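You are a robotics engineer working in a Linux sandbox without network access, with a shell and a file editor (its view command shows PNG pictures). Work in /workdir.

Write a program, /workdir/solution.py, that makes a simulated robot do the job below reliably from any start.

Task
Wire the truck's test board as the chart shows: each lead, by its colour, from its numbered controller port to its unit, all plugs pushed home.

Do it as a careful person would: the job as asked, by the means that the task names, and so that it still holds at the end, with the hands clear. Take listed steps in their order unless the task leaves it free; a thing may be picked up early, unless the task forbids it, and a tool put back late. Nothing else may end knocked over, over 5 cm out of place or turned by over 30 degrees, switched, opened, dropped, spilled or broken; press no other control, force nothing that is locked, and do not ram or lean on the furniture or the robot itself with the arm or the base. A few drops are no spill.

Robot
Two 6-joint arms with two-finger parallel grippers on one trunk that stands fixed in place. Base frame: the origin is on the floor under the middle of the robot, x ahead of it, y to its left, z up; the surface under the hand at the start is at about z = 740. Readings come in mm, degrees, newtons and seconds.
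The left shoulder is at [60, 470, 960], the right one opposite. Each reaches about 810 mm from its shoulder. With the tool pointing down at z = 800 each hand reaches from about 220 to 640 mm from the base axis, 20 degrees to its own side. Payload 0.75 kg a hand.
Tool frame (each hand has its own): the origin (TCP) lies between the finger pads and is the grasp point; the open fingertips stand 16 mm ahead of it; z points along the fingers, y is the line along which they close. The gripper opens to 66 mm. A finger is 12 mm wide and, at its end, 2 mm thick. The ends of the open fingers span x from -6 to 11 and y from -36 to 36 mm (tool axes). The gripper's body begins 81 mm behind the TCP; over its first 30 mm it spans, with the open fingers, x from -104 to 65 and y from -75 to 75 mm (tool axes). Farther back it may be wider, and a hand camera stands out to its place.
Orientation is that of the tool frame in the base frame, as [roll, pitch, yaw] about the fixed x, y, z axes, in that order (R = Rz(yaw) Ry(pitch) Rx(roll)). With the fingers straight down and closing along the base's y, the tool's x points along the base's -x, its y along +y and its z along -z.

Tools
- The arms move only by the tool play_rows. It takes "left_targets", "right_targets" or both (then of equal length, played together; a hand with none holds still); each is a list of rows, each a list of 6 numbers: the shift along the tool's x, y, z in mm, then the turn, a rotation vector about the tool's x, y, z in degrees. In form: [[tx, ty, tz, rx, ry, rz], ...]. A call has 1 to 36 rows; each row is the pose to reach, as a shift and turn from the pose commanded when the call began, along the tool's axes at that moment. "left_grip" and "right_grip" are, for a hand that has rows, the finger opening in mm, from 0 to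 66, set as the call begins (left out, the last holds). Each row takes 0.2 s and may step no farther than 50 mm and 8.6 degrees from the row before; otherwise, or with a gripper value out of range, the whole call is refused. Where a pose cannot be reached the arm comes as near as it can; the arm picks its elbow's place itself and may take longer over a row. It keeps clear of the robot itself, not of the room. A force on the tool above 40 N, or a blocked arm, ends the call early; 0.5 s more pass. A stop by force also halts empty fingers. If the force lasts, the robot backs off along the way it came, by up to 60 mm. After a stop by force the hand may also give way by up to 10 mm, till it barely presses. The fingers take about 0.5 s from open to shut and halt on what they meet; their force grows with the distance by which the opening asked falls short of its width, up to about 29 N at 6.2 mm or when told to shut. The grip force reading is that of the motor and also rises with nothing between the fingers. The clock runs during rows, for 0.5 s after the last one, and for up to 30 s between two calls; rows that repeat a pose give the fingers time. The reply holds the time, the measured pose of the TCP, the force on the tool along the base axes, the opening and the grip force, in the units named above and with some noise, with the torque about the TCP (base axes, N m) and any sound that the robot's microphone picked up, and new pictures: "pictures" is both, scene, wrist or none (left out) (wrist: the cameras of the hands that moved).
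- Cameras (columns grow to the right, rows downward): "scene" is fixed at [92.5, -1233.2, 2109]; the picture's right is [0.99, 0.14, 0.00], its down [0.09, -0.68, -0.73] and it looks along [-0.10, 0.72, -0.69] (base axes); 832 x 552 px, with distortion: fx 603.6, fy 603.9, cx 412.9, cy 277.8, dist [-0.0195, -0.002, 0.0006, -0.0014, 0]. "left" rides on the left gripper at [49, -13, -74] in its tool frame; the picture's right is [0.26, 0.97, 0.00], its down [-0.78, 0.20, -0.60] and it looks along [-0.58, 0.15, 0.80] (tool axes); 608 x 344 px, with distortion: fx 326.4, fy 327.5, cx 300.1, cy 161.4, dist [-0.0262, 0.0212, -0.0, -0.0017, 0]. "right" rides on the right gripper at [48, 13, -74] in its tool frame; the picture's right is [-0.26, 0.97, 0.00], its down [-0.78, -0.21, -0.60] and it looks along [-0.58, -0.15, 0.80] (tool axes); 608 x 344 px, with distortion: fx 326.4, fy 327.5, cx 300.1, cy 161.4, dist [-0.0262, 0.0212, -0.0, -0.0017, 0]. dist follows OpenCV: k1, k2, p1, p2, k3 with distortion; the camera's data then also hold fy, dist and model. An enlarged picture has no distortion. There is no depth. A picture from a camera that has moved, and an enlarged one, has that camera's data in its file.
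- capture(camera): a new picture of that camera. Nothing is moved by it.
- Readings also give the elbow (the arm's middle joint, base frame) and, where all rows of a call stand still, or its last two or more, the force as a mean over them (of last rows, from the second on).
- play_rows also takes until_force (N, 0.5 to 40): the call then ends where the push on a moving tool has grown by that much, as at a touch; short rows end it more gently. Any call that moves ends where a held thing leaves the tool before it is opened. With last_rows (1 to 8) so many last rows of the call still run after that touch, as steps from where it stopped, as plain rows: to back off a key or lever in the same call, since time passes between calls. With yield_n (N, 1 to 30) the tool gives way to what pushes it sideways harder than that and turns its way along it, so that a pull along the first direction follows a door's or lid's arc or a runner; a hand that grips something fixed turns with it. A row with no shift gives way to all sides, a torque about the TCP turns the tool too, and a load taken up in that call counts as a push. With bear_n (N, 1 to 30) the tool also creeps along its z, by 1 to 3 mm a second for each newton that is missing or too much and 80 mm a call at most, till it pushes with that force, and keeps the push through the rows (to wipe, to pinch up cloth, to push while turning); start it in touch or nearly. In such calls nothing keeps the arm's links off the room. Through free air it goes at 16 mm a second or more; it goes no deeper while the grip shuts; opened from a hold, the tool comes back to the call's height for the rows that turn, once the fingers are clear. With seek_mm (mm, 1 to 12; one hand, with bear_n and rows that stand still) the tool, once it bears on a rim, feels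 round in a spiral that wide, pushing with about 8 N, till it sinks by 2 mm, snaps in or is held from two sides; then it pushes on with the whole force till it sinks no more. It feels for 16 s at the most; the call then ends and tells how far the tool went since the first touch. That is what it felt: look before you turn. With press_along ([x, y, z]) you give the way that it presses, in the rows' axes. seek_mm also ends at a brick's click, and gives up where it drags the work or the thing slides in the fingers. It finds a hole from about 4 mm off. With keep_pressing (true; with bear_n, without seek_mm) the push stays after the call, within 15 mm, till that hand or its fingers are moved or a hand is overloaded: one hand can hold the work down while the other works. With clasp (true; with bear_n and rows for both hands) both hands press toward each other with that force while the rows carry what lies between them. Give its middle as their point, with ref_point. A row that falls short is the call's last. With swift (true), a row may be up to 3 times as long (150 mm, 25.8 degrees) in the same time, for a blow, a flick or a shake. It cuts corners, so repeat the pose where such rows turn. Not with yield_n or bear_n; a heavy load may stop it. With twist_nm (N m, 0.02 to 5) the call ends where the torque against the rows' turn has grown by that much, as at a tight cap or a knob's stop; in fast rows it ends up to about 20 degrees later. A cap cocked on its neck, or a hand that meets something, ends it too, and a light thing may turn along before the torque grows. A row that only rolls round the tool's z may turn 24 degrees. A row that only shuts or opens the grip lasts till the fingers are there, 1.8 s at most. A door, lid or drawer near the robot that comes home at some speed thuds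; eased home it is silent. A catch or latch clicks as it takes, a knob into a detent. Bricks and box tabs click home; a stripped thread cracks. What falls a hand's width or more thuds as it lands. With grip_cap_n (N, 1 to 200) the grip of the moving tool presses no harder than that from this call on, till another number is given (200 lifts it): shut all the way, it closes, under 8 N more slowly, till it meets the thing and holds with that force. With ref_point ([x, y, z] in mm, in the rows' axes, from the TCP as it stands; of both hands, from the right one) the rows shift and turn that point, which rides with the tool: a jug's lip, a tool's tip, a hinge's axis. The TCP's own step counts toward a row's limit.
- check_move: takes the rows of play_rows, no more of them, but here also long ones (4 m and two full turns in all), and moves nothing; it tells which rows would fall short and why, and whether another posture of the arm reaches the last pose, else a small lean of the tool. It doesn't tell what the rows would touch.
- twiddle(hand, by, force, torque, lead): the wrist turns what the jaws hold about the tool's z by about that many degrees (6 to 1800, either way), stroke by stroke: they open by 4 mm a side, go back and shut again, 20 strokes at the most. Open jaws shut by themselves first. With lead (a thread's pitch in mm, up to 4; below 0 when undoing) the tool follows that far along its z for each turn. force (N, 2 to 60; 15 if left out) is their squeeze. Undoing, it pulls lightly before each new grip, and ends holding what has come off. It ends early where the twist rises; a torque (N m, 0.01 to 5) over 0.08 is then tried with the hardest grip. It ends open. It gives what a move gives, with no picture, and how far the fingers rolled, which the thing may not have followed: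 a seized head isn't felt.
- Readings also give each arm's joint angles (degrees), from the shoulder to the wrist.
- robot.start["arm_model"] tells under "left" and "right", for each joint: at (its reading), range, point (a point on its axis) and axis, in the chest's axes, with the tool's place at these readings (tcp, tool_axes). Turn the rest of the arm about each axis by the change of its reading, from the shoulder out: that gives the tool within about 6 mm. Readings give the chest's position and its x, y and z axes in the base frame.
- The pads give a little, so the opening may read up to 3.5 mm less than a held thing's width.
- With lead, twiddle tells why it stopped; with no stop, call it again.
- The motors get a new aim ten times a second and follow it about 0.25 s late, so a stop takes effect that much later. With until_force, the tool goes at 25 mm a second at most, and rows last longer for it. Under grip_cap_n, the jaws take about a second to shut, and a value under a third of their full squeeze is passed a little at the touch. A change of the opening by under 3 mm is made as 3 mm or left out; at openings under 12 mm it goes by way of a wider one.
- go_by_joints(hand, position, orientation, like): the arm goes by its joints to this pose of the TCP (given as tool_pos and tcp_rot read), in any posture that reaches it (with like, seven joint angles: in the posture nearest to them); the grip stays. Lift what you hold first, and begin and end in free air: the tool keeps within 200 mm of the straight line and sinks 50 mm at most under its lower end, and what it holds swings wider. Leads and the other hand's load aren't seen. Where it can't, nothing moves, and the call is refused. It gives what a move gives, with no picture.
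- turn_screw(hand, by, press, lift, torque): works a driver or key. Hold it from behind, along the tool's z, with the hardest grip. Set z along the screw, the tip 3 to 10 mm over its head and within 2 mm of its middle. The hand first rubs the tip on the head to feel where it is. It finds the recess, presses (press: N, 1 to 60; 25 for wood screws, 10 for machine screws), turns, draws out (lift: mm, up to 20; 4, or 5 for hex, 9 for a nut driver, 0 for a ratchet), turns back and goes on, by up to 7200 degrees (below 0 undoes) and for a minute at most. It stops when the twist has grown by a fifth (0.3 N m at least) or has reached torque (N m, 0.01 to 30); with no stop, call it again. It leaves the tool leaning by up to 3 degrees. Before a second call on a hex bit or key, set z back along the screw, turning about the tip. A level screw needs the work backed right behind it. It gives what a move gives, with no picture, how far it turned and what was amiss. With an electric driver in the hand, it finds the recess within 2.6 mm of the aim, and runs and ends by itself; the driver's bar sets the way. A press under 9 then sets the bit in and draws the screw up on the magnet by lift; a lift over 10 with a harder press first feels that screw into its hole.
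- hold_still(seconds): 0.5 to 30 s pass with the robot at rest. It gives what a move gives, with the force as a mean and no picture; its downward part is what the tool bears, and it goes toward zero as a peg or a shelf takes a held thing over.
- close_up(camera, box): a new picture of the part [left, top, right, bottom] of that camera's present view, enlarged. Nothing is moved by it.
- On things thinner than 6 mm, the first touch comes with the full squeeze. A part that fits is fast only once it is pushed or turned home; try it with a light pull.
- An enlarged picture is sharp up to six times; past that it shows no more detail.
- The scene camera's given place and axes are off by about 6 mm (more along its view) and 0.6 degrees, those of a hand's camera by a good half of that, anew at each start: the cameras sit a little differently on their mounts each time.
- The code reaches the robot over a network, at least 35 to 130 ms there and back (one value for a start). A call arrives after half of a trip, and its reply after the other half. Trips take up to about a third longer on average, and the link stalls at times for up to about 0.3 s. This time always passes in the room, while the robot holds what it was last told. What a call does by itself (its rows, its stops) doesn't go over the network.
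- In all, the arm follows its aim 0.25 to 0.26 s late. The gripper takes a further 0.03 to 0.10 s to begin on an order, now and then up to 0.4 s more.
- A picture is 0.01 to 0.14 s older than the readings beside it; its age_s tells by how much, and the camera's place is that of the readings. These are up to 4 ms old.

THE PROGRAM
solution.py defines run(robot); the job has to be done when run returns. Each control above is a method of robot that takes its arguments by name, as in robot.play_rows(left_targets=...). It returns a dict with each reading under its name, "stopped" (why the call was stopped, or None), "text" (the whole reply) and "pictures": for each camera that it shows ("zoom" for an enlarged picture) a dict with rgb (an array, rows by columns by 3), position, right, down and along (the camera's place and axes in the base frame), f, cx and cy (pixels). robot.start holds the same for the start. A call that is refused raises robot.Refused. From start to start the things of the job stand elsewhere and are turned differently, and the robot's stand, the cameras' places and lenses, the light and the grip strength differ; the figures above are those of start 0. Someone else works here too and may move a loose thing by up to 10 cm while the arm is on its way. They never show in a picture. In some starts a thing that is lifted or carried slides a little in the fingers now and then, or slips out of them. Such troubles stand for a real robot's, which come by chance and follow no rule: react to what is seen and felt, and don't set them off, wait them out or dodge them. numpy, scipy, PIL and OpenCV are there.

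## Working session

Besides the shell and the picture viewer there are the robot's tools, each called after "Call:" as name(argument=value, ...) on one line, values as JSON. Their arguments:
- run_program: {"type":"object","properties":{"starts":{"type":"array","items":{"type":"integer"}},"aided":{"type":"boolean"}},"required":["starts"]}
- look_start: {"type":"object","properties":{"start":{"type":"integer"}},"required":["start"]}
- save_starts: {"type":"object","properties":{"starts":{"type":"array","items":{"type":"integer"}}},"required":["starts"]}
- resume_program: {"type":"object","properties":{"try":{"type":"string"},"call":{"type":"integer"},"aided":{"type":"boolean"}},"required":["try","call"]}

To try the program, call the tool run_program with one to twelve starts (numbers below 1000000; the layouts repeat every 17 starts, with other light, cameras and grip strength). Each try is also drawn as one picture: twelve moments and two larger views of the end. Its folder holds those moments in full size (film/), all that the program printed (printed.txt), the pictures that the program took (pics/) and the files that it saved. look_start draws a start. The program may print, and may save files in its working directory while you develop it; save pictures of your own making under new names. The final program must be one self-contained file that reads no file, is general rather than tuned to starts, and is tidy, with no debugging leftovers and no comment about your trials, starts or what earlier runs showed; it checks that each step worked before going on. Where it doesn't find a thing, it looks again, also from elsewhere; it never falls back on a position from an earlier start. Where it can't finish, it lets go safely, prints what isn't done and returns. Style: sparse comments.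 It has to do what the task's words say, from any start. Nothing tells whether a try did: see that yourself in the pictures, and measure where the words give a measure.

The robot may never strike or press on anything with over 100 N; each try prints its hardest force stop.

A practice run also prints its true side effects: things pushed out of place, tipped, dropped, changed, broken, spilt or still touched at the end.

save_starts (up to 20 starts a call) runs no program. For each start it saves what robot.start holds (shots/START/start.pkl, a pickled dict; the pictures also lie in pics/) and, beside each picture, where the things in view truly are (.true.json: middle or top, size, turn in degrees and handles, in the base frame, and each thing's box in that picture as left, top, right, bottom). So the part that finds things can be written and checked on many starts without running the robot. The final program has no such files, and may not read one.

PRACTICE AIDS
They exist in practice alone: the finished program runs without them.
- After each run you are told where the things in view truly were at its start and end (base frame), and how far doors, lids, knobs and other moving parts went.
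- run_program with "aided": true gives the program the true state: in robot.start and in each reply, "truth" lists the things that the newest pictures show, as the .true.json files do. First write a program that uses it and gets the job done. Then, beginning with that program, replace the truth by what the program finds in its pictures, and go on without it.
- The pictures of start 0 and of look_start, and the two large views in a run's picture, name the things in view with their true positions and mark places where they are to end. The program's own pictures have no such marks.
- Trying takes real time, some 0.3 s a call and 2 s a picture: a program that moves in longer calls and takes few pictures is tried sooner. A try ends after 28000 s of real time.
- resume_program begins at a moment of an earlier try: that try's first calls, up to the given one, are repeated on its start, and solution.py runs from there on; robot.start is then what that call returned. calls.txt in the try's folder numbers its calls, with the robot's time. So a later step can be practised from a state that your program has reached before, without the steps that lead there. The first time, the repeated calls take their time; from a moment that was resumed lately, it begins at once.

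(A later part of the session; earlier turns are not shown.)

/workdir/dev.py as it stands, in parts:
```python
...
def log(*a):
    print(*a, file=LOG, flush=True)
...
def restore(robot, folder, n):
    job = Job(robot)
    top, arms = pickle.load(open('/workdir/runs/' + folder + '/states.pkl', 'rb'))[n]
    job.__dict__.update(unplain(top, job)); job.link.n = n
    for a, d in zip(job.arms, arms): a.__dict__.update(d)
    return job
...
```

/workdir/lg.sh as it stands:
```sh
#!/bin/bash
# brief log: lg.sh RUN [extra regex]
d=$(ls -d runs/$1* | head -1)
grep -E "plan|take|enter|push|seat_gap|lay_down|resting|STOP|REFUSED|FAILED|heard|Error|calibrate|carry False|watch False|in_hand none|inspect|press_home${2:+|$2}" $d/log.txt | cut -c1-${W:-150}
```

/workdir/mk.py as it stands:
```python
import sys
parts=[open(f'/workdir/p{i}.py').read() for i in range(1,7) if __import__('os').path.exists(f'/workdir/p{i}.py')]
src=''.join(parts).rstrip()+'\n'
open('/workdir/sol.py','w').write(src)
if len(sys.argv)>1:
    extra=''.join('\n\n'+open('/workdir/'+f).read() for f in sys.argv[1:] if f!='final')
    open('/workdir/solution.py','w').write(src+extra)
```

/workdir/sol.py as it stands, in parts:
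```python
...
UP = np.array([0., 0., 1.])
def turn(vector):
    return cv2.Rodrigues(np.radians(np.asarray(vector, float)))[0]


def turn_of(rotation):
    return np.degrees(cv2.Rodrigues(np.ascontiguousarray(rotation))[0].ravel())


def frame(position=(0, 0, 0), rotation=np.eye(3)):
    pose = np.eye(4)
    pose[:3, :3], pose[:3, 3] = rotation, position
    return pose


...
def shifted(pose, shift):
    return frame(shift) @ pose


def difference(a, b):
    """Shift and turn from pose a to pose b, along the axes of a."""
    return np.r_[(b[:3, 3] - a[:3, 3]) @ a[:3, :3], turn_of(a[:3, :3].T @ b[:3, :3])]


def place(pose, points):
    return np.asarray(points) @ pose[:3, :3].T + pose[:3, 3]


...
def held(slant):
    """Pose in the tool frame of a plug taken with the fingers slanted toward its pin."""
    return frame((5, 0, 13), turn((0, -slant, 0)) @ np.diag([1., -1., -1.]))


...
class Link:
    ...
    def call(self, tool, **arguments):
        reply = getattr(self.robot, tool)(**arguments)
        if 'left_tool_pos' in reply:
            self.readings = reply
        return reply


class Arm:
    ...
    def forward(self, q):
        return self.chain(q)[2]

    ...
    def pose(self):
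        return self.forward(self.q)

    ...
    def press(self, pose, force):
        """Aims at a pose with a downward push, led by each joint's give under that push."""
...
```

```bash
cd /workdir; for s in 0 2 5; do echo == $s; W=135 ./lg.sh 018_start$s "lower|sight_plug" | grep -v -E "calibrate|take True|Enough"; done
```

```text
== 0
[46 v17] plan 7.4 l red(439,218,745 84 s0.84) 28 ->4 az-24; 7.7 l red(439,218,745 84 s0.84) 22 ->4 az-24; 48
[66 v22] sight_plug d [-2.03  0.94 -0.6 ] [ 0.43 -0.14 -0.99] tip [-1.96  3.13 12.74] 0.69/132 0.88/52 true [546.0, -51.0, 811.0] tilt 
[70] lower sunk 2.4 xy [0.58 0.34]
[71 v23] sight_plug d [-2.48 -1.14 -0.04] [-0.13 -2.11  0.2 ] tip [-11.62  -1.26   0.01] 0.72/138 0.82/45 true [540.0, -53.0, 796.0] ti
[82] lower sunk 0.5 xy [ 0.86 -1.7 ]
[83 v24] sight_plug d [-0.38  0.25  0.  ] [-0.27 -0.31  0.1 ] tip [ 0.63 -1.83  0.09] 0.67/129 0.85/46 true [552.0, -54.0, 796.0] tilt 
[93] lower sunk -0.4 xy [ 1.1  -2.55]
[94 v25] sight_plug d [-0.23 -0.26 -0.  ] [-0.26 -0.28  0.07] tip [ 1.49 -2.77  0.08] 0.66/127 0.83/45 true [552.0, -55.0, 796.0] tilt 
[104] lower sunk 2.2 xy [ 1.81 -0.56]
[104 v25] enter tip [-0.61 -1.05 -2.09]
  call 108 heard: snap
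[109 v25] push True
[113 v26] seat_gap 0.4 0.73/192 0.93/100 0.93/100 0.93/98 true [549.0, -53.0, 787.0] tilt 2
[128 v30] plan -19.0 r red(381,-178,744 176 s0.81) 22 ->red az12; -18.3 r red(381,-178,744 176 s0.81) 28 ->red az12; 43
[145 v35] sight_plug d [-1.41 -2.91 -0.18] [-0.17 -1.33  0.42] tip [-1.67 -2.89 13.7 ] 0.85/148 0.87/54 true [529.0, -128.0, 810.0] til
[149] lower sunk 2.4 xy [-0.03  0.24]
[150 v36] sight_plug d [-2.24  2.81 -0.16] [-0.99 -0.34  0.58] tip [-11.4    2.67  -0.08] 0.83/130 0.84/54 true [522.0, -124.0, 794.0] 
[156] lower sunk 3.9 xy [-0.68  0.11]
[156 v36] enter tip [-0.61  0.06 -3.9 ]
  call 159 heard: snap
[160 v36] push True
[164 v37] seat_gap -0.7 0.79/196 0.83/88 0.83/88 0.77/83 true [532.0, -128.0, 784.0] tilt 2
[181 v41] plan 7.9 r blue(331,-235,745 -112 s0.90) 28 ->2 az24; 7.9 r blue(401,98,745 75 s0.89) 34 ->purple az12; 41
[198 v46] sight_plug d [-1.19 -1.14 -0.06] [-0.3   1.45 -1.35] tip [-0.04 -1.13 11.61] 0.61/115 0.86/56 true [555.0, 18.0, 810.0] tilt 
[206] lower sunk 2.5 xy [0.23 0.92]
[207 v47] sight_plug d [-1.88  1.65 -0.1 ] [-0.49 -1.33  0.84] tip [-11.07   2.07  -0.03] 0.65/129 0.84/56 true [547.0, 21.0, 796.0] ti
[217] lower sunk 0.4 xy [1.52 1.88]
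[218 v48] sight_plug d [-0.57  0.09 -0.05] [0.31 0.61 1.02] tip [1.44 1.76 0.03] 0.57/115 0.86/54 true [559.0, 19.0, 796.0] tilt 2
[224] lower sunk 0.1 xy [0.73 1.99]
[225 v49] sight_plug d [ 0.01 -0.16 -0.01] [ 0.25 -0.36 -0.53] tip [0.66 2.09 0.06] 0.57/117 0.88/52 true [558.0, 19.0, 796.0] tilt 2
[236] lower sunk 2.8 xy [0.31 0.91]
[236 v49] enter tip [-2.05  0.52 -2.79]
  call 241 heard: snap
[242 v49] push True
[246 v50] seat_gap -0.6 0.63/167 0.94/102 0.93/100 0.94/101 true [555.0, 19.0, 787.0] tilt 3
[263 v54] plan 10.8 l orange(371,189,744 85 s0.73) 28 ->3 az-12; 10.8 l orange(345,-152,744 -90 s0.65) 34 ->blue az0; 21
[283 v59] sight_plug d [-2.98  2.97  0.28] [0.26 1.06 1.26] tip [-2.11  1.68 12.45] 0.51/90 0.83/38 true [551.0, -17.0, 810.0] tilt 1
[291] lower sunk 2.1 xy [ 1.27 -1.25]
[292 v60] sight_plug d [-1.04 -3.3  -0.08] [ 0.16 -0.1  -1.3 ] tip [-8.01 -3.86 -0.02] 0.58/121 0.88/51 true [545.0, -20.0, 796.0] tilt
[300] lower sunk 3.3 xy [-1.5  -0.43]
[300 v60] enter tip [-1.12 -0.32 -3.23]
  call 305 heard: snap
[306 v60] push True
    snapped = self.push(arm)
  File "solution.py", line 1413, in push_
== 2
[46 v17] plan 5.2 r orange(372,-168,744 -80 s0.81) 28 ->3 az12; 5.8 r orange(372,-168,744 -80 s0.81) 34 ->3 az12; 54
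[63 v22] sight_plug d [-2.71 -0.9  -1.03] [ 0.24 -1.46  2.8 ] tip [-2.67 -0.67 12.01] 0.52/102 0.84/46 true [473.0, 18.0, 810.0] tilt 3
[67] lower sunk 2.8 xy [0.3  1.07]
[68 v23] sight_plug d [-1.19  2.06 -0.04] [-0.31 -0.71 -0.47] tip [-10.19   3.33  -0.  ] 0.62/127 0.88/56 true [466.0, 19.0, 796.0] til
[75] lower sunk 3.6 xy [-0.42 -0.27]
[75 v23] enter tip [-0.36 -0.34 -3.57]
  call 80 heard: snap
[81 v23] push True
[85 v24] seat_gap 0.7 0.75/212 0.92/98 0.93/99 0.93/100 true [476.0, 15.0, 787.0] tilt 3
[102 v28] plan -18.7 l orange(345,203,744 150 s0.78) 22 ->blue az12; -17.9 l orange(345,203,744 150 s0.78) 28 ->blue az12; 47
[121 v33] sight_plug d [-2.47  2.66 -0.8 ] [ 0.5  -2.99 -1.97] tip [-2.34  2.   14.47] 0.77/75 0.84/42 true [470.0, 247.0, 811.0] tilt 
[129] lower sunk 3.0 xy [1.15 0.84]
[130 v34] sight_plug d [-1.23 -5.44 -0.23] [ 0.24  2.11 -2.5 ] tip [-8.05 -3.72 -0.15] 0.78/62 0.87/48 true [463.0, 246.0, 794.0] tilt 
[136] lower sunk 3.0 xy [0.27 1.36]
[136 v34] enter tip [ 0.41  1.3  -2.95]
[146 v34] push False
    snapped = self.push(arm)
  File "solution.py", line 1413, in push_
== 5
[46 v17] plan 6.0 r blue(411,-288,744 -83 s0.85) 28 ->2 az12; 6.0 r blue(368,52,744 96 s0.81) 28 ->purple az0; 49
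[63 v22] sight_plug d [-4.21 -1.91  0.41] [ 0.48  0.36 -1.58] tip [-4.37 -0.72 14.42] 0.48/86 0.77/43 true [537.0, -42.0, 812.0] tilt 2
[67] lower sunk 1.9 xy [0.45 2.17]
[68 v23] sight_plug d [ 0.03  3.14 -0.07] [0.11 0.27 1.02] tip [-8.12  4.92  0.02] 0.69/146 0.84/57 true [533.0, -38.0, 796.0] tilt 2
[78] lower sunk 3.5 xy [-0.6   0.35]
[78 v23] enter tip [-0.46  0.18 -3.51]
  call 80 heard: snap
[81 v23] push True
[85 v24] seat_gap 0.3 0.73/204 0.88/96 0.90/95 0.89/95 true [540.0, -43.0, 787.0] tilt 1
[102 v28] plan 9.3 l yellow(311,127,744 90 s0.90) 28 ->green az-12; 9.9 l yellow(311,127,744 90 s0.90) 22 ->green az-12; 35
[121 v33] sight_plug d [-4.37  1.01 -0.64] [-0.11 -5.08  0.35] tip [-6.19  1.39 13.33] 0.81/112 0.88/46 true [529.0, 69.0, 808.0] tilt 
[129] lower sunk 0.9 xy [ 0.24 -1.63]
[130 v34] sight_plug d [-1.11  1.15 -0.03] [-0.09 -4.85 -1.15] tip [-11.29   0.03   0.09] 0.88/77 0.56/24 true [525.0, 67.0, 794.0] til
[136] lower sunk 0.6 xy [ 0.61 -1.67]
[137 v35] sight_plug d [-0.44 -1.8  -0.01] [0.53 3.58 0.59] tip [ 1.81 -3.92  0.11] 0.79/73 0.57/29 true [536.0, 66.0, 794.0] tilt 7
[143] lower sunk 1.5 xy [-0.4   0.22]
[144 v36] sight_plug d [-0.85 -0.97 -0.14] [ 0.15 -3.33 -1.68] tip [-2.2   0.01 -0.07] 0.79/73 0.62/30 true [535.0, 69.0, 792.0] tilt 2
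[150] lower sunk 1.7 xy [ 0.15 -0.06]
[151 v37] sight_plug d [-1.88 -0.66 -0.08] [ 0.42 -5.17 -1.11] tip [-5.78 -0.24  0.05] 0.81/72 0.55/24 true [534.0, 70.0, 790.0] tilt 3
[158] lower sunk -2.4 xy [ 0.93 -1.71]
[159 v38] sight_plug d [3.79 1.15 0.12] [-0.34  3.09  1.47] tip [ 6.31 -3.97  0.31] 0.69/67 0.71/40 true [539.0, 66.0, 794.0] tilt 10
[167] lower sunk -0.3 xy [ 0.63 -0.75]
[168 v39] sight_plug d [1.18 0.11 0.05] [0.41 3.43 1.09] tip [ 5.8  -1.32  0.21] 0.73/72 0.53/31 true [538.0, 69.0, 794.0] tilt 6
[174] lower sunk 1.5 xy [ 0.03 -1.94]
[175 v40] sight_plug d [-1.51 -0.72 -0.09] [ 0.27 -4.32 -1.38] tip [-2.75  0.32  0.02] 0.81/73 0.67/36 true [533.0, 70.0, 792.0] tilt 2
[177 v40] enter none
[181 v40] resting_place [318.28  31.06 744.36] 59.99999999999999
[185 v40] lay_down
[198 v44] plan 7.7 r yellow(355,-151,744 -120 s0.82) 28 ->1 az12; 8.5 r yellow(355,-151,744 -120 s0.82) 22 ->1 az12; 31
[215 v49] sight_plug d [-0.98  0.11  0.24] [-0.24 -8.16 -0.71] tip [-3.74 -0.36 13.63] 0.64/112 0.77/54 true [539.0, -7.0, 811.0] tilt 
[219] lower sunk 1.6 xy [0.98 0.46]
[220 v50] sight_plug d [-1.06  1.36 -0.05] [ 0.05 -0.65  1.69] tip [-8.76  0.98  0.11] 0.68/156 0.75/58 true [532.0, -6.0, 796.0] tilt 
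[231] lower sunk 2.2 xy [-0.25  0.03]
[231 v50] enter tip [-0.   -0.04 -2.09]
  call 237 heard: snap
[238 v50] push True
[242 v51] seat_gap 0.0 0.73/194 0.76/82 0.76/83 0.75/79 true [540.0, -7.0, 787.0] tilt 4
[259 v55] plan -16.6 r yellow(336,31,744 85 s0.86) 28 ->green az24; -16.5 r yellow(336,31,744 85 s0.86) 22 ->green az36; 19
[276 v60] sight_plug d [ 2.31 -1.24  0.07] [ 0.08  8.71 -0.41] tip [ 4.57  0.57 13.05] 0.57/72 0.66/55 true [533.0, 70.0, 809.0] tilt 9
[280] lower sunk 3.5 xy [0.43 1.75]
[281 v61] sight_plug d [-3.01  1.79 -0.12] [ 0.02 -2.39 -0.31] tip [-12.5    3.55  -0.06] 0.43/72 0.70/57 true [522.0, 73.0, 794.0] til
[288] lower sunk 0.2 xy [0.29 3.13]
[289 v62] sight_plug d [ 0.47  0.65 -0.03] [0.21 1.49 0.23] tip [1.45 4.35 0.16] 0.47/63 0.65/53 true [534.0, 72.0, 794.0] tilt 5
[301] lower sunk 2.8 xy [-1.79  1.02]
[301 v62] enter tip [-1.6   0.94 -2.75]
[311 v62] push False
    snapped = self.push(arm)
  File "solution.py", line 1413, in push_
```

```bash
cd /workdir; awk '/^\[(7[2-9]|8[0-9]|9[0-9]|10[0-4]|20[89]|21[0-9]|22[0-4])[] ]/' runs/018_start0/log.txt | grep -E "move|press|lower" | cut -c1-110; echo; awk '/^\[(13[1-9]|14[0-6])[] ]/' runs/018_start2/log.txt | grep -E "move|press|lower" | cut -c1-110; echo;  awk '/^\[(29[0-9]|30[0-9]|31[01])[] ]/' runs/018_start5/log.txt | grep -E "move|press|lower" | cut -c1-110; grep -h -E "carry|in_hand" runs/018_start?/log.txt | cut -c1-80; python vw.py 018_start5 3 600 33-38 60-62
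```

```text
[73 v23] move True l [528. -52. 817.] err [-1.5  1.2 -5.4]
[74 v23] move True l [528. -52. 817.] err [ 0.3  0.1 -0.5]
[75 v23] move True l [538. -52. 816.] err [-0.5 -0.5 -0.5]
[76 v23] move True l [538. -52. 810.] err [ 1.3 -0.6  2.2]
[77 v23] move True l [538. -52. 816.] err [-2.8  0.5 -2.8]
[78 v23] move True l [538. -52. 810.] err [1.3 0.8 0.6]
[79 v23] move True l [538. -52. 816.] err [-0.5 -0.1 -2.2]
[80 v23] move True l [538. -52. 810.] err [-0.7 -1.3 -0.5]
[81 v23] move True l [538. -52. 802.] err [ 0.3 -1.5  3.2]
[82 v23] press 4 err [ 0.55 -0.2   1.36] F [-2.8, 2.57, 9.48] 10.8
[82] lower sunk 0.5 xy [ 0.86 -1.7 ]
[85 v24] move True l [539. -55. 817.] err [ 0.8 -0.3 -0.4]
[86 v24] move True l [539. -53. 816.] err [-0.8 -1.8  0.7]
[87 v24] move True l [539. -53. 810.] err [1.  0.8 2.2]
[88 v24] move True l [539. -53. 816.] err [-1.2 -0.7 -2.5]
[89 v24] move True l [539. -53. 810.] err [ 2.8 -0.4  2.4]
[90 v24] move True l [539. -53. 816.] err [-0.6  0.3  0.6]
[91 v24] move True l [539. -53. 810.] err [1.2 1.2 1.9]
[92 v24] move True l [539. -53. 802.] err [ 1.2 -2.1  4.6]
[93 v24] press 4 err [-0.08 -0.49  0.81] F [0.28, 0.51, 8.57] 10.8
[93] lower sunk -0.4 xy [ 1.1  -2.55]
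[96 v25] move True l [540. -55. 816.] err [ 0.3  0.4 -0.1]
[97 v25] move True l [536. -52. 816.] err [-0.6 -0.9  0.5]
[98 v25] move True l [536. -52. 810.] err [1.8 0.3 3.8]
[99 v25] move True l [536. -52. 816.] err [-2.2 -0.1 -5.7]
[100 v25] move True l [536. -52. 810.] err [ 1.  -0.6  4.6]
[101 v25] move True l [536. -52. 816.] err [-0.8 -0.8 -1. ]
[102 v25] move True l [536. -52. 810.] err [ 1.6 -0.8  1.7]
[103 v25] move True l [536. -52. 802.] err [ 2.4 -0.7  3. ]
[104 v25] press 4 err [-0.62  0.1  -0.12] F [1.47, -0.53, 7.4] 10.8
[104] lower sunk 2.2 xy [ 1.81 -0.56]
[209 v47] move True r [533.  14. 814.] err [ 0.2  0.7 -0.3]
[210 v47] move True r [543.  10. 813.] err [ 0.6 -0.1  2.8]
[211 v47] move True r [543.  10. 807.] err [1.6 0.8 2.3]
[212 v47] move True r [543.  10. 813.] err [ 0.7 -0.3  0.4]
[213 v47] move True r [543.  10. 807.] err [1.1 0.1 0.4]
[214 v47] move True r [543.  10. 813.] err [-0.9 -0.5 -0.9]
[215 v47] move True r [543.  10. 807.] err [-0.6  0.6  1.2]
[216 v47] move True r [543.  10. 799.] err [1.6 1.3 3.8]
[217 v47] press 4 err [-0.06  0.63  0.84] F [-5.68, -3.6, 10.8] 10.8
[217] lower sunk 0.4 xy [1.52 1.88]
[220 v48] move True r [545.  11. 813.] err [ 0.7  0.1 -0.2]
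[221 v48] move True r [544.   9. 813.] err [0.1 0.4 0.1]
[222 v48] move True r [544.   9. 807.] err [ 0.8 -0.   1. ]
[223 v48] move True r [544.   9. 799.] err [0.7 1.5 4.1]
[224 v48] press 4 err [0.01 0.51 0.84] F [-3.66, -3.11, 11.28] 10.8
[224] lower sunk 0.1 xy [0.73 1.99]

[132 v34] move True l [461. 242. 812.] err [ 0.1  0.6 -0.2]
[133 v34] move True l [471. 246. 812.] err [ 1.6 -1.2  1.5]
[134 v34] move True l [471. 246. 806.] err [-0.1 -0.4  0.5]
[135 v34] move True l [471. 246. 798.] err [0.4 0.7 1.9]
[136 v34] press 4 err [-0.09  0.7   0.12] F [0.08, -1.75, 8.75] 10.9
[136] lower sunk 3.0 xy [0.27 1.36]
[137 v34] press 7 err [-0.04 -0.    0.56] F [2.87, -2.37, 10.9] 10.9
[138 v34] press 10 err [-0.13 -0.11  0.31] F [1.92, -2.16, 14.58] 10.9
[139 v34] press 13 err [-0.09 -0.02  1.12] F [3.21, -1.48, 17.22] 10.9
[140 v34] press 16 err [-0.09  0.08  0.99] F [4.41, -2.13, 19.75] 10.9
[141 v34] press 19 err [-0.12 -0.02  0.88] F [5.25, -2.31, 20.84] 10.9
[142 v34] press 22 err [-0.02  0.08  0.79] F [7.67, -2.74, 22.46] 10.9
[143 v34] press 25 err [-0.02  0.18  0.78] F [8.15, -2.82, 25.46] 10.9
[144 v34] press 28 err [-0.02  0.28  0.79] F [8.42, -3.19, 28.17] 10.9
[145 v34] press 31 err [-0.13  0.3   0.7 ] F [8.89, -3.69, 30.16] 10.9

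[291 v62] move True r [525.  70. 812.] err [-0.5 -0.3 -3.1]
[292 v62] move True r [525.  70. 812.] err [-0.7  0.3 -1.4]
[293 v62] move True r [524.  66. 812.] err [0.6 1.3 2.2]
[294 v62] move True r [524.  66. 806.] err [-1.6  0.7 -3.6]
[295 v62] move True r [524.  66. 812.] err [-0.6  1.3  1.6]
[296 v62] move True r [524.  66. 806.] err [ 0.2 -1.4 -0.1]
[297 v62] move True r [524.  66. 812.] err [0.1 0.2 1.2]
[298 v62] move True r [524.  66. 806.] err [-0.9  1.6 -1.9]
[299 v62] move True r [524.  66. 798.] err [-1.5  1.2  3. ]
[300 v62] press 4 err [-0.22 -0.29 -0.63] F [2.73, 2.57, 6.38] 10.8
[301 v62] press 4 err [-0.03  0.11  0.78] F [3.27, 4.41, 7.11] 10.8
[301] lower sunk 2.8 xy [-1.79  1.02]
[302 v62] press 7 err [-0.18  0.23  0.05] F [5.09, 8.23, 9.32] 10.8
[303 v62] press 10 err [-0.19  0.14  0.39] F [2.96, 5.05, 13.34] 10.8
[304 v62] press 13 err [-0.31  0.04  0.69] F [4.61, 7.59, 16.49] 10.8
[305 v62] press 16 err [-0.39 -0.16  1.01] F [1.68, 3.66, 18.36] 10.8
[306 v62] press 19 err [-0.52 -0.63  0.76] F [4.96, 10.62, 20.13] 10.8
[307 v62] press 22 err [-0.79 -0.84  0.31] F [1.68, 6.26, 25.09] 10.8
[308 v62] press 25 err [-1.   -0.94  0.59] F [0.36, 7.0, 28.82] 10.8
[309 v62] press 28 err [-1.47 -0.85  0.71] F [-1.89, 4.93, 30.74] 10.8
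[310 v62] press 31 err [-3.43 -2.46 -6.2 ] F [5.37, 14.69, 28.41] 10.8
[59 v20] in_hand [ 4.18  0.21 14.93] slant 27.1 gap 10.8 0.90/74 0.94/80 0.24/24
[62 v20] carry True [  56.   46.   87. -118.   25.  133.]
[63 v21] in_hand [ 5.95  0.76 14.84] slant 28.8 gap 10.8 0.99/93 0.24/24 0.55/48
[139 v33] in_hand [ 5.69  0.29 14.1 ] slant 22.5 gap 10.8 0.99/80 0.28/22 0.99/8
[141 v33] carry True [  55.   35.  116. -118.   50.  153.]
[142 v34] in_hand [ 5.68  0.32 15.56] slant 22.1 gap 10.8 1.00/85 0.27/21 0.74/6
[192 v44] in_hand [ 3.42 -0.64 12.66] slant 26.3 gap 10.8 0.97/89 0.97/93 0.28/2
[194 v44] carry True [  58.   46.   88. -106.   36.  130.]
[195 v45] in_hand [ 4.04  0.26 14.06] slant 26.2 gap 10.8 0.98/79 0.29/30 0.97/7
[276 v57] in_hand [ 4.41  0.31 14.89] slant 27.3 gap 10.8 0.98/82 0.94/80 0.28/2
[279 v57] carry True [  59.   46.   86. -101.   36.  125.]
[280 v58] in_hand [ 6.6   0.44 15.07] slant 26.7 gap 10.8 0.95/80 0.24/22 0.95/8
[57 v20] in_hand [ 3.66 -0.3  15.02] slant 28.0 gap 10.9 0.84/68 0.86/71 0.28/28
[59 v20] carry True [ 68.  43.  91. -91.  47. 127.]
[60 v21] in_hand [ 4.08 -0.62 14.66] slant 30.3 gap 10.9 0.97/84 0.98/89 0.98/84
[115 v31] in_hand [ 4.15  0.86 13.99] slant 23.8 gap 10.9 1.00/81 0.75/61 0.34/3
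[117 v31] carry True [  58.   30.  129. -103.   59.  157.]
[118 v32] in_hand [ 5.61  0.84 14.87] slant 24.0 gap 10.9 0.96/80 0.25/14 0.96/7
[57 v20] in_hand [ 5.62  0.07 16.22] slant 26.7 gap 10.8 0.88/73 0.19/13 0.87/71
[59 v20] carry True [  58.   41.   97. -104.   42.  135.]
[60 v21] in_hand [ 5.48 -0.34 16.79] slant 26.0 gap 10.8 0.94/80 0.32/25 0.90/76
[115 v31] in_hand [ 3.71  0.93 14.3 ] slant 29.8 gap 10.8 0.99/97 0.98/94 0.91/8
[117 v31] carry True [  56.   36.  105. -109.   37.  138.]
[118 v32] in_hand [ 4.9   0.7  15.34] slant 30.8 gap 10.8 0.97/92 0.31/25 0.97/9
[182 v40] carry True [ 69.  59.  46. -23.  96. -48.]
[209 v47] in_hand [ 3.6  -0.29 14.58] slant 32.6 gap 10.8 0.94/81 0.90/75 0.94/8
[211 v47] carry True [ 60.  45.  85. -84.  40. 115.]
[212 v48] in_hand [ 3.43 -0.5  14.37] slant 33.5 gap 10.8 0.87/79 0.94/77 0.28/2
[270 v58] in_hand [ 1.28 -0.52 17.06] slant 32.6 gap 10.8 0.94/84 0.94/84 0.25/2
[272 v58] carry True [ 61.  49.  76. -82.  32. 105.]
[273 v59] in_hand [ 2.12  0.52 17.33] slant 27.5 gap 10.8 0.86/69 0.68/55 0.76/6
```

View /workdir/v/a.png

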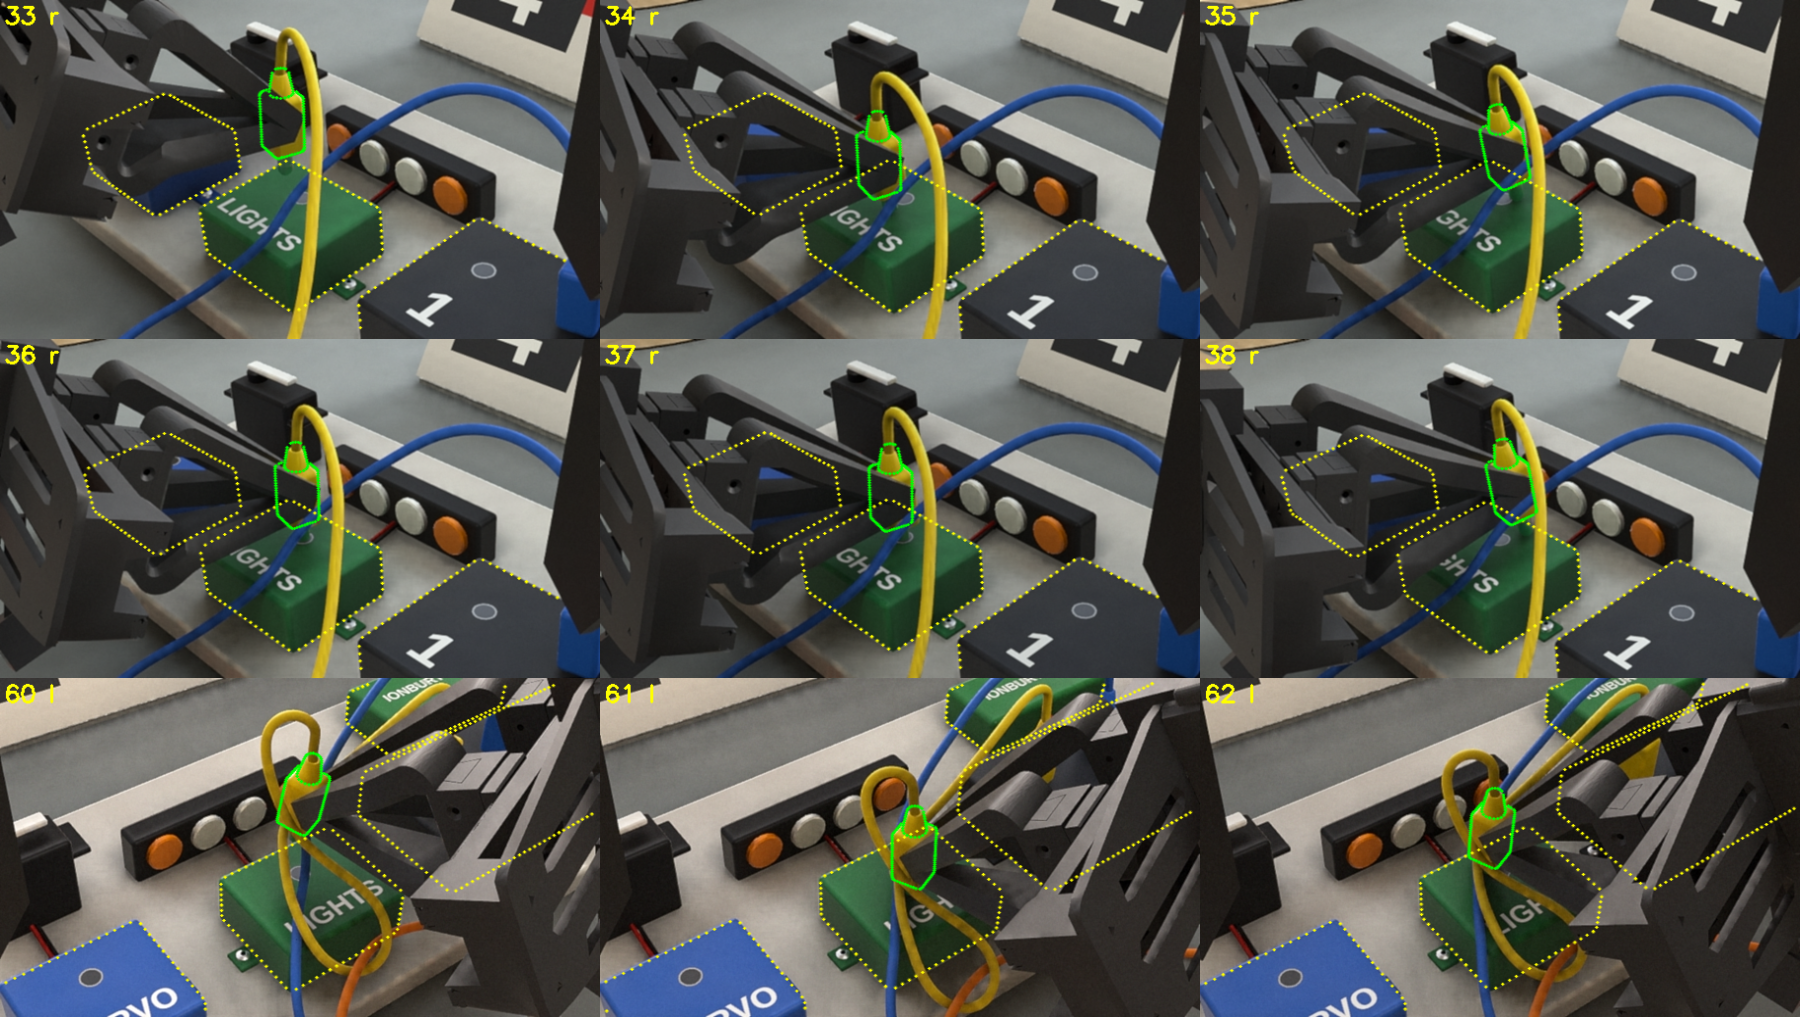

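```bash
cd /workdir; grep -l -E "bear_n|seek_mm" runs/*/solution.py; for f in $(grep -l -E "bear_n|seek_mm" runs/*/solution.py); do grep -n -E "bear_n|seek_mm" $f | cut -c1-220; tail -12 $(dirname $f)/printed.txt | cut -c1-200; done
```

```text
runs/009_start0/solution.py
157:        r=b.call('play_rows',right_targets=[[0]*6]*10,bear_n=25,press_along=(R0.T@[0,0,-1]).tolist()); show('bear',r)
settle [0.7, 2.0, 1.9]
hover [ 517.91 -131.1   809.62] [0.2, 1.7, 0.6] None [([532.0, -130.0, 798.0], 2)] []
down1 [ 517.63 -131.08  807.41] [-3.3, -3.0, 2.7] None [([532.0, -130.0, 796.0], 2)] []
down2 [ 518.86 -129.44  804.54] [-2.5, -3.4, 4.5] None [([533.0, -128.0, 793.0], 2)] []
down3 [ 518.94 -129.32  802.86] [-8.5, -5.3, 7.4] None [([533.0, -128.0, 791.0], 2)] []
down4 [ 518.83 -129.21  802.07] [-7.4, -6.0, 8.2] None [([533.0, -128.0, 790.0], 2)] []
down5 [ 518.92 -128.96  800.21] [-11.1, -9.0, 10.0] None [([533.0, -128.0, 789.0], 2)] []
down6 [ 520.66 -128.44  798.77] [-17.0, -12.4, 17.5] None [([534.0, -128.0, 788.0], 6)] []
down7 [ 522.41 -128.01  797.74] [-21.2, -16.2, 22.7] None [([535.0, -127.0, 788.0], 9)] []
down8 [ 524.47 -127.73  795.37] [-20.0, -16.2, 25.2] None [([535.0, -127.0, 788.0], 10)] []
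bear [ 528.34 -127.39  789.85] [-21.4, -17.3, 27.8] None [([535.0, -128.0, 788.0], 10)] []
open [ 527.53 -126.49  790.65] [-0.3, -0.3, 1.0] None [([533.0, -128.0, 788.0], 2)] []
```

```bash
cd /workdir; cat > e3.py <<'E'
def _run(robot):
    job=restore(robot,'018_start2',136); arm=job.arms[0]; link=job.link
    p0=arm.pose
    def show(tag,r):
        t=robot.capture(camera='right')['truth']
        p=min([x for x in t if x['name']=='orange plug'],key=lambda x:norm(np.array(x['centre'])-p0[:3,3]))
        print(tag,(arm.pose[:3,3]-p0[:3,3]).round(1),difference(p0,arm.pose)[3:].round(1),r.get('left_mean force') or r.get('left_ft_force'),p['centre'],p['tilt'],'snap' in r['text'],r['stopped'])
        return 'snap' in r['text']
    down=(arm.forward(arm.command)[:3,:3].T@[0,0,-1]).tolist()
    for f in (8,12,16,20,24,28):
        r=link.call('play_rows',left_targets=[[0]*6]*12,bear_n=f,yield_n=1,press_along=down)
        if show(f,r): break
    print(r['text'][-600:])
E
python mk.py dev.py dev2.py e3.py
```

```text
(no output)
```

Call:
resume_program(try="018_start2", call=136, aided=true)

```text
start 2: the program ran to its end; ended at 308 s after 12 calls; force stops 0; side effects: tw orange lead a is still touched; picture: runs/019_start2/film.png
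truly, at the start (base frame, mm): orange lead middle [356.0, 6.0, 743.0]; orange plug middle [344.0, 178.0, 746.0], turned -77.0 degrees; orange plug middle [370.0, -166.0, 746.0], turned -106.0 degrees; yellow lead middle [277.0, -58.0, 743.0]; yellow plug middle [255.0, 113.0, 746.0], turned -73.0 degrees; yellow plug middle [297.0, -230.0, 746.0], turned -102.0 degrees; red lead middle [374.0, 64.0, 743.0]; red plug middle [370.0, 237.0, 746.0], turned -35.0 degrees; red plug middle [378.0, -109.0, 746.0], turned -131.0 degrees; blue lead middle [339.0, -66.0, 743.0]; blue plug middle [341.0, 107.0, 746.0], turned -71.0 degrees; blue plug middle [334.0, -239.0, 746.0], turned -109.0 degrees; test board middle [494.0, 34.0, 768.0], turned -91.0 degrees; printed battery cover middle [380.0, 360.0, 749.0], turned -85.0 degrees; spares box right front ear middle [325.0, 437.0, 741.0], turned to -0.0 degrees (shut 90.0, open 0.0); spares box right side middle [414.0, 437.0, 741.0], turned to -0.0 degrees (shut 90.0, open 0.0)
truly, at the end (base frame, mm): orange lead middle [481.0, 138.0, 851.0]; orange plug middle [471.0, 251.0, 788.0], turned 10.0 degrees; orange plug middle [476.0, 16.0, 787.0], turned -165.0 degrees; yellow lead middle [277.0, -58.0, 743.0]; yellow plug middle [255.0, 113.0, 746.0], turned -73.0 degrees; yellow plug middle [297.0, -230.0, 746.0], turned -102.0 degrees; red lead middle [374.0, 64.0, 743.0]; red plug middle [370.0, 237.0, 746.0], turned 32.0 degrees; red plug middle [378.0, -109.0, 746.0], turned 167.0 degrees; blue lead middle [339.0, -66.0, 743.0]; blue plug middle [341.0, 107.0, 746.0], turned -83.0 degrees; blue plug middle [334.0, -239.0, 746.0], turned -109.0 degrees; printed battery cover middle [380.0, 360.0, 749.0], turned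 -85.0 degrees; spares box right back ear middle [502.0, 437.0, 741.0], turned to 0.0 degrees (shut 90.0, open 0.0); spares box right side middle [414.0, 437.0, 741.0], turned to -0.0 degrees (shut 90.0, open 0.0); test board middle [494.0, 34.0, 768.0], turned -91.0 degrees
truly, parts that move: spares box right front ear turns from 90 (shut) to 0 (open) degrees: -0 at the start, -0 to -0 on the way, -0 at the end; spares box right side turns from 90 (shut) to 0 (open) degrees: -0 at the start, -0 to -0 on the way, -0 at the end; spares box right back ear turns from 90 (shut) to 0 (open) degrees: 0 at the start, 0 to 0 on the way, 0 at the end
8 [-0.  -0.  -0.3] [ 0.  -0.2 -0. ] [-0.16, -1.76, 10.26] [472.0, 251.0, 791.0] 6 False None
12 [-0.1  0.  -1.1] [ 0.1 -0.5 -0. ] [-3.06, -0.42, 13.93] [472.0, 251.0, 790.0] 6 False None
16 [-0.2  0.1 -1.5] [ 0.1 -0.9 -0.3] [-4.5, 1.05, 17.62] [471.0, 251.0, 790.0] 6 False None
20 [-0.4  0.2 -1.9] [ 0.  -1.5 -0.9] [-4.35, 1.98, 21.86] [471.0, 251.0, 789.0] 7 False None
24 [-0.7  0.5 -2.5] [ 0.1 -2.2 -1.6] [-4.66, 3.0, 26.75] [471.0, 251.0, 789.0] 7 False None
28 [-0.6  0.7 -3.1] [ 0.3 -2.7 -2. ] [-4.19, 4.01, 31.62] [471.0, 251.0, 788.0] 7 False None
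0
left_joint angles: [44.6, 39.3, 0.0, 123.1, -114.3, 62.9, 172.8]
left_elbow: [228.0, 304.1, 1154.0]
right_tool_pos: [402.7, 6.1, 948.7]
right_tcp_rot: [-178.0, 19.0, -93.1]
right_ft_force: [0.1, -1.3, 0.2]
right_mean force: [-0.77, -0.95, 0.36]
right_moment: [-0.01, 0.01, 0.02]
right_finger_gap: 66.0
right_grasp_force: 0.0
right_joint angles: [51.1, 37.5, 0.0, 57.1, 9.9, 69.0, -37.7]
right_elbow: [203.8, -291.0, 1161.8]
left joints allow a turn about the tool's z of: [340.0, 0.0]
chest position: [-0.4, -0.0, 959.9]
chest axes: [[1.0, 0.0, 0.0006], [0.0, 1.0, 0.0001], [-0.0006, -0.0001, 1.0]]
1 seated 302s cpu 0s
```

```bash
cd /workdir; python - <<'E'
import re,glob
for f in sorted(glob.glob('runs/01[78]_*/log.txt')):
    tilts=[];rots=[];force=None
    for l in open(f):
        if ' plan ' in l: m=re.search(r'plan \S+ (\w) (\w+)\(.*?\) (\d+) ->(\S+) az(\S+);',l); tilts=[];rots=[]
        if 'sight_plug d' in l:
            tilts.append(l.split('tilt')[-1].strip()); rots.append(re.findall(r'\[([^\]]*)\]',l)[2])
        if ' press ' in l: force=l.split('press')[1].split()[0]; F=l.split('F ')[1]
        if ' push ' in l and 'line' not in l: print(f[5:15],m.groups(),'tilts',tilts,l.split()[-1],force,F.strip()[:-5])
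E
```

```text
017_start0 ('l', 'red', '28', '4', '-24') tilts ['5'] True 19 [3.71, -3.19, 20.71]
017_start0 ('r', 'red', '22', 'red', '12') tilts ['2'] False 31 [9.82, 3.48, 29.66]
017_start0 ('r', 'blue', '34', 'purple', '12') tilts ['3'] False 31 [0.66, 1.4, 31.22]
017_start0 ('l', 'orange', '34', 'blue', '0') tilts ['3'] False 31 [-2.42, -1.83, 32.37]
017_start0 ('l', 'yellow', '34', '1', '-12') tilts ['3'] True 10 [5.76, -4.06, 9.43]
017_start0 ('l', 'yellow', '28', 'green', '-12') tilts ['2'] False 31 [4.71, -4.25, 30.35]
017_start0 ('r', 'blue', '28', 'purple', '12') tilts ['1'] False 31 [-0.16, 2.05, 33.13]
017_start0 ('r', 'blue', '28', 'purple', '12') tilts ['2'] False 31 [-0.81, 4.22, 32.97]
017_start0 ('r', 'blue', '28', 'purple', '12') tilts ['2'] False 31 [-1.5, -0.65, 33.41]
017_start0 ('l', 'orange', '28', 'blue', '0') tilts ['6'] True 25 [12.69, -6.69, 21.83]
017_start0 ('r', 'blue', '34', 'purple', '12') tilts ['2'] False 31 [-0.05, 2.35, 32.09]
017_start0 ('r', 'blue', '28', 'purple', '12') tilts ['1'] False 31 [1.35, 0.89, 32.8]
017_start2 ('r', 'orange', '28', '3', '12') tilts ['7'] True 22 [9.29, 8.01, 19.59]
017_start2 ('l', 'orange', '22', 'blue', '12') tilts ['2'] False 31 [-0.79, 0.72, 39.35]
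017_start2 ('r', 'blue', '28', 'purple', '12') tilts ['2'] True 28 [15.36, 1.4, 23.03]
017_start2 ('r', 'blue', '28', '2', '24') tilts ['4'] True 19 [9.03, 9.97, 17.29]
017_start2 ('l', 'red', '28', '4', '-12') tilts ['2'] True 22 [11.56, -4.12, 20.5]
017_start2 ('r', 'red', '22', 'red', '12') tilts ['1', '3'] True 16 [8.11, 5.92, 15.61]
017_start2 ('l', 'yellow', '28', 'green', '-12') tilts ['3'] False 31 [0.85, 1.07, 38.63]
017_start2 ('l', 'yellow', '28', '1', '-12') tilts ['2', '1', '1'] True 19 [5.28, -2.36, 21.15]
017_start5 ('r', 'blue', '28', '2', '12') tilts ['6'] True 10 [7.16, 5.53, 10.41]
017_start5 ('l', 'yellow', '28', 'green', '-12') tilts ['2'] True 19 [6.89, -5.58, 18.38]
017_start5 ('r', 'yellow', '28', '1', '12') tilts ['1'] True 19 [6.13, 5.77, 18.46]
017_start5 ('r', 'red', '28', '4', '12') tilts ['2'] False 31 [11.5, 3.64, 29.57]
017_start5 ('l', 'orange', '28', 'blue', '-12') tilts ['2'] True 28 [9.34, -7.06, 24.71]
018_start0 ('l', 'red', '28', '4', '-24') tilts ['1', '3', '3', '2'] True 16 [5.63, -4.34, 16.35]
018_start0 ('r', 'red', '22', 'red', '12') tilts ['1', '2'] True 13 [1.79, 0.48, 15.53]
018_start0 ('r', 'blue', '28', '2', '24') tilts ['2', '1', '2', '2'] True 19 [5.0, 2.41, 19.58]
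018_start0 ('l', 'orange', '28', '3', '-12') tilts ['1', '1'] True 19 [7.65, -6.6, 19.65]
018_start2 ('r', 'orange', '28', '3', '12') tilts ['3', '4'] True 19 [8.36, 6.51, 19.05]
018_start2 ('l', 'orange', '22', 'blue', '12') tilts ['3', '3'] False 31 [8.89, -3.69, 30.16]
018_start5 ('r', 'blue', '28', '2', '12') tilts ['2', '2'] True 10 [5.93, 4.03, 10.68]
018_start5 ('r', 'yellow', '28', '1', '12') tilts ['9', '1'] True 22 [8.08, 4.57, 21.35]
018_start5 ('r', 'yellow', '28', 'green', '24') tilts ['9', '2', '5'] False 31 [5.37, 14.69, 28.41]
```

```bash
cd /workdir; cat > e3.py <<'E'
def _run(robot):
    job=restore(robot,'018_start2',136); arm=job.arms[0]; link=job.link
    p0=arm.pose
    def show(tag,r):
        t=robot.capture(camera='right')['truth']
        p=min([x for x in t if x['name']=='orange plug'],key=lambda x:norm(np.array(x['centre'])-p0[:3,3]))
        print(tag,(arm.pose[:3,3]-p0[:3,3]).round(1),turn_of(arm.pose[:3,:3]@p0[:3,:3].T).round(1),r.get('left_mean force') or r.get('left_ft_force'),p['centre'],p['tilt'],'snap' in r['text'],r['stopped'])
        return 'snap' in r['text']
    pivot=place(p0@held(23),(18,0,0))
    for f in (8,16,22):
        for a in (0,90,180,270):
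            R=turn(turn((0,0,a))@(4,0,0))
            goal=frame(pivot)@frame(rotation=R)@frame(-pivot)@shifted(p0,(arm.pose[2,3]-p0[2,3]-1)*UP)
            if show((f,a),arm.press(goal,f)): return
E
python mk.py dev.py dev2.py e3.py
```

```text
(no output)
```

Call:
resume_program(try="018_start2", call=136, aided=true)

```text
start 2: the program ran to its end; ended at 298 s after 10 calls; force stops 0; side effects: tw orange lead a is still touched; picture: runs/020_start2/film.png
truly, at the start (base frame, mm): orange lead middle [356.0, 6.0, 743.0]; orange plug middle [344.0, 178.0, 746.0], turned -77.0 degrees; orange plug middle [370.0, -166.0, 746.0], turned -106.0 degrees; yellow lead middle [277.0, -58.0, 743.0]; yellow plug middle [255.0, 113.0, 746.0], turned -73.0 degrees; yellow plug middle [297.0, -230.0, 746.0], turned -102.0 degrees; red lead middle [374.0, 64.0, 743.0]; red plug middle [370.0, 237.0, 746.0], turned -35.0 degrees; red plug middle [378.0, -109.0, 746.0], turned -131.0 degrees; blue lead middle [339.0, -66.0, 743.0]; blue plug middle [341.0, 107.0, 746.0], turned -71.0 degrees; blue plug middle [334.0, -239.0, 746.0], turned -109.0 degrees; test board middle [494.0, 34.0, 768.0], turned -91.0 degrees; printed battery cover middle [380.0, 360.0, 749.0], turned -85.0 degrees; spares box right front ear middle [325.0, 437.0, 741.0], turned to -0.0 degrees (shut 90.0, open 0.0); spares box right side middle [414.0, 437.0, 741.0], turned to -0.0 degrees (shut 90.0, open 0.0)
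truly, at the end (base frame, mm): orange lead middle [483.0, 135.0, 851.0]; orange plug middle [471.0, 250.0, 784.0], turned 8.0 degrees; orange plug middle [476.0, 16.0, 787.0], turned -165.0 degrees; yellow lead middle [277.0, -58.0, 743.0]; yellow plug middle [255.0, 113.0, 746.0], turned -73.0 degrees; yellow plug middle [297.0, -230.0, 746.0], turned -102.0 degrees; red lead middle [374.0, 64.0, 743.0]; red plug middle [370.0, 237.0, 746.0], turned 32.0 degrees; red plug middle [378.0, -109.0, 746.0], turned 167.0 degrees; blue lead middle [339.0, -66.0, 743.0]; blue plug middle [341.0, 107.0, 746.0], turned -83.0 degrees; blue plug middle [334.0, -239.0, 746.0], turned -109.0 degrees; printed battery cover middle [380.0, 360.0, 749.0], turned -85.0 degrees; spares box right back ear middle [502.0, 437.0, 741.0], turned to 0.0 degrees (shut 90.0, open 0.0); spares box right side middle [414.0, 437.0, 741.0], turned to -0.0 degrees (shut 90.0, open 0.0); test board middle [494.0, 34.0, 768.0], turned -91.0 degrees
truly, parts that move: spares box right front ear turns from 90 (shut) to 0 (open) degrees: -0 at the start, -0 to -0 on the way, -0 at the end; spares box right side turns from 90 (shut) to 0 (open) degrees: -0 at the start, -0 to -0 on the way, -0 at the end; spares box right back ear turns from 90 (shut) to 0 (open) degrees: 0 at the start, 0 to 0 on the way, 0 at the end
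(8, 0) [ 0.2 -1.7 -0.8] [ 4.1  0.1 -0.5] [4.56, -1.7, 11.24] [472.0, 250.0, 790.0] 2 False None
(8, 90) [ 2.1 -0.5 -2. ] [ 1.2  3.6 -0.4] [1.01, -1.78, 13.75] [473.0, 251.0, 789.0] 6 False None
(8, 180) [ 0.3  1.8 -2.6] [-4.  -0.1 -0.1] [1.64, -1.75, 13.98] [472.0, 252.0, 789.0] 10 False None
(8, 270) [-1.9  0.2 -2.9] [-0.5 -4.1 -0.1] [1.79, -0.76, 13.99] [471.0, 251.0, 789.0] 7 False None
(16, 0) [-0.2 -1.8 -6.7] [ 4.6 -0.3 -0.9] [10.14, -3.28, 15.89] [471.0, 250.0, 784.0] 1 True None
1 seated 22s cpu 0s
```

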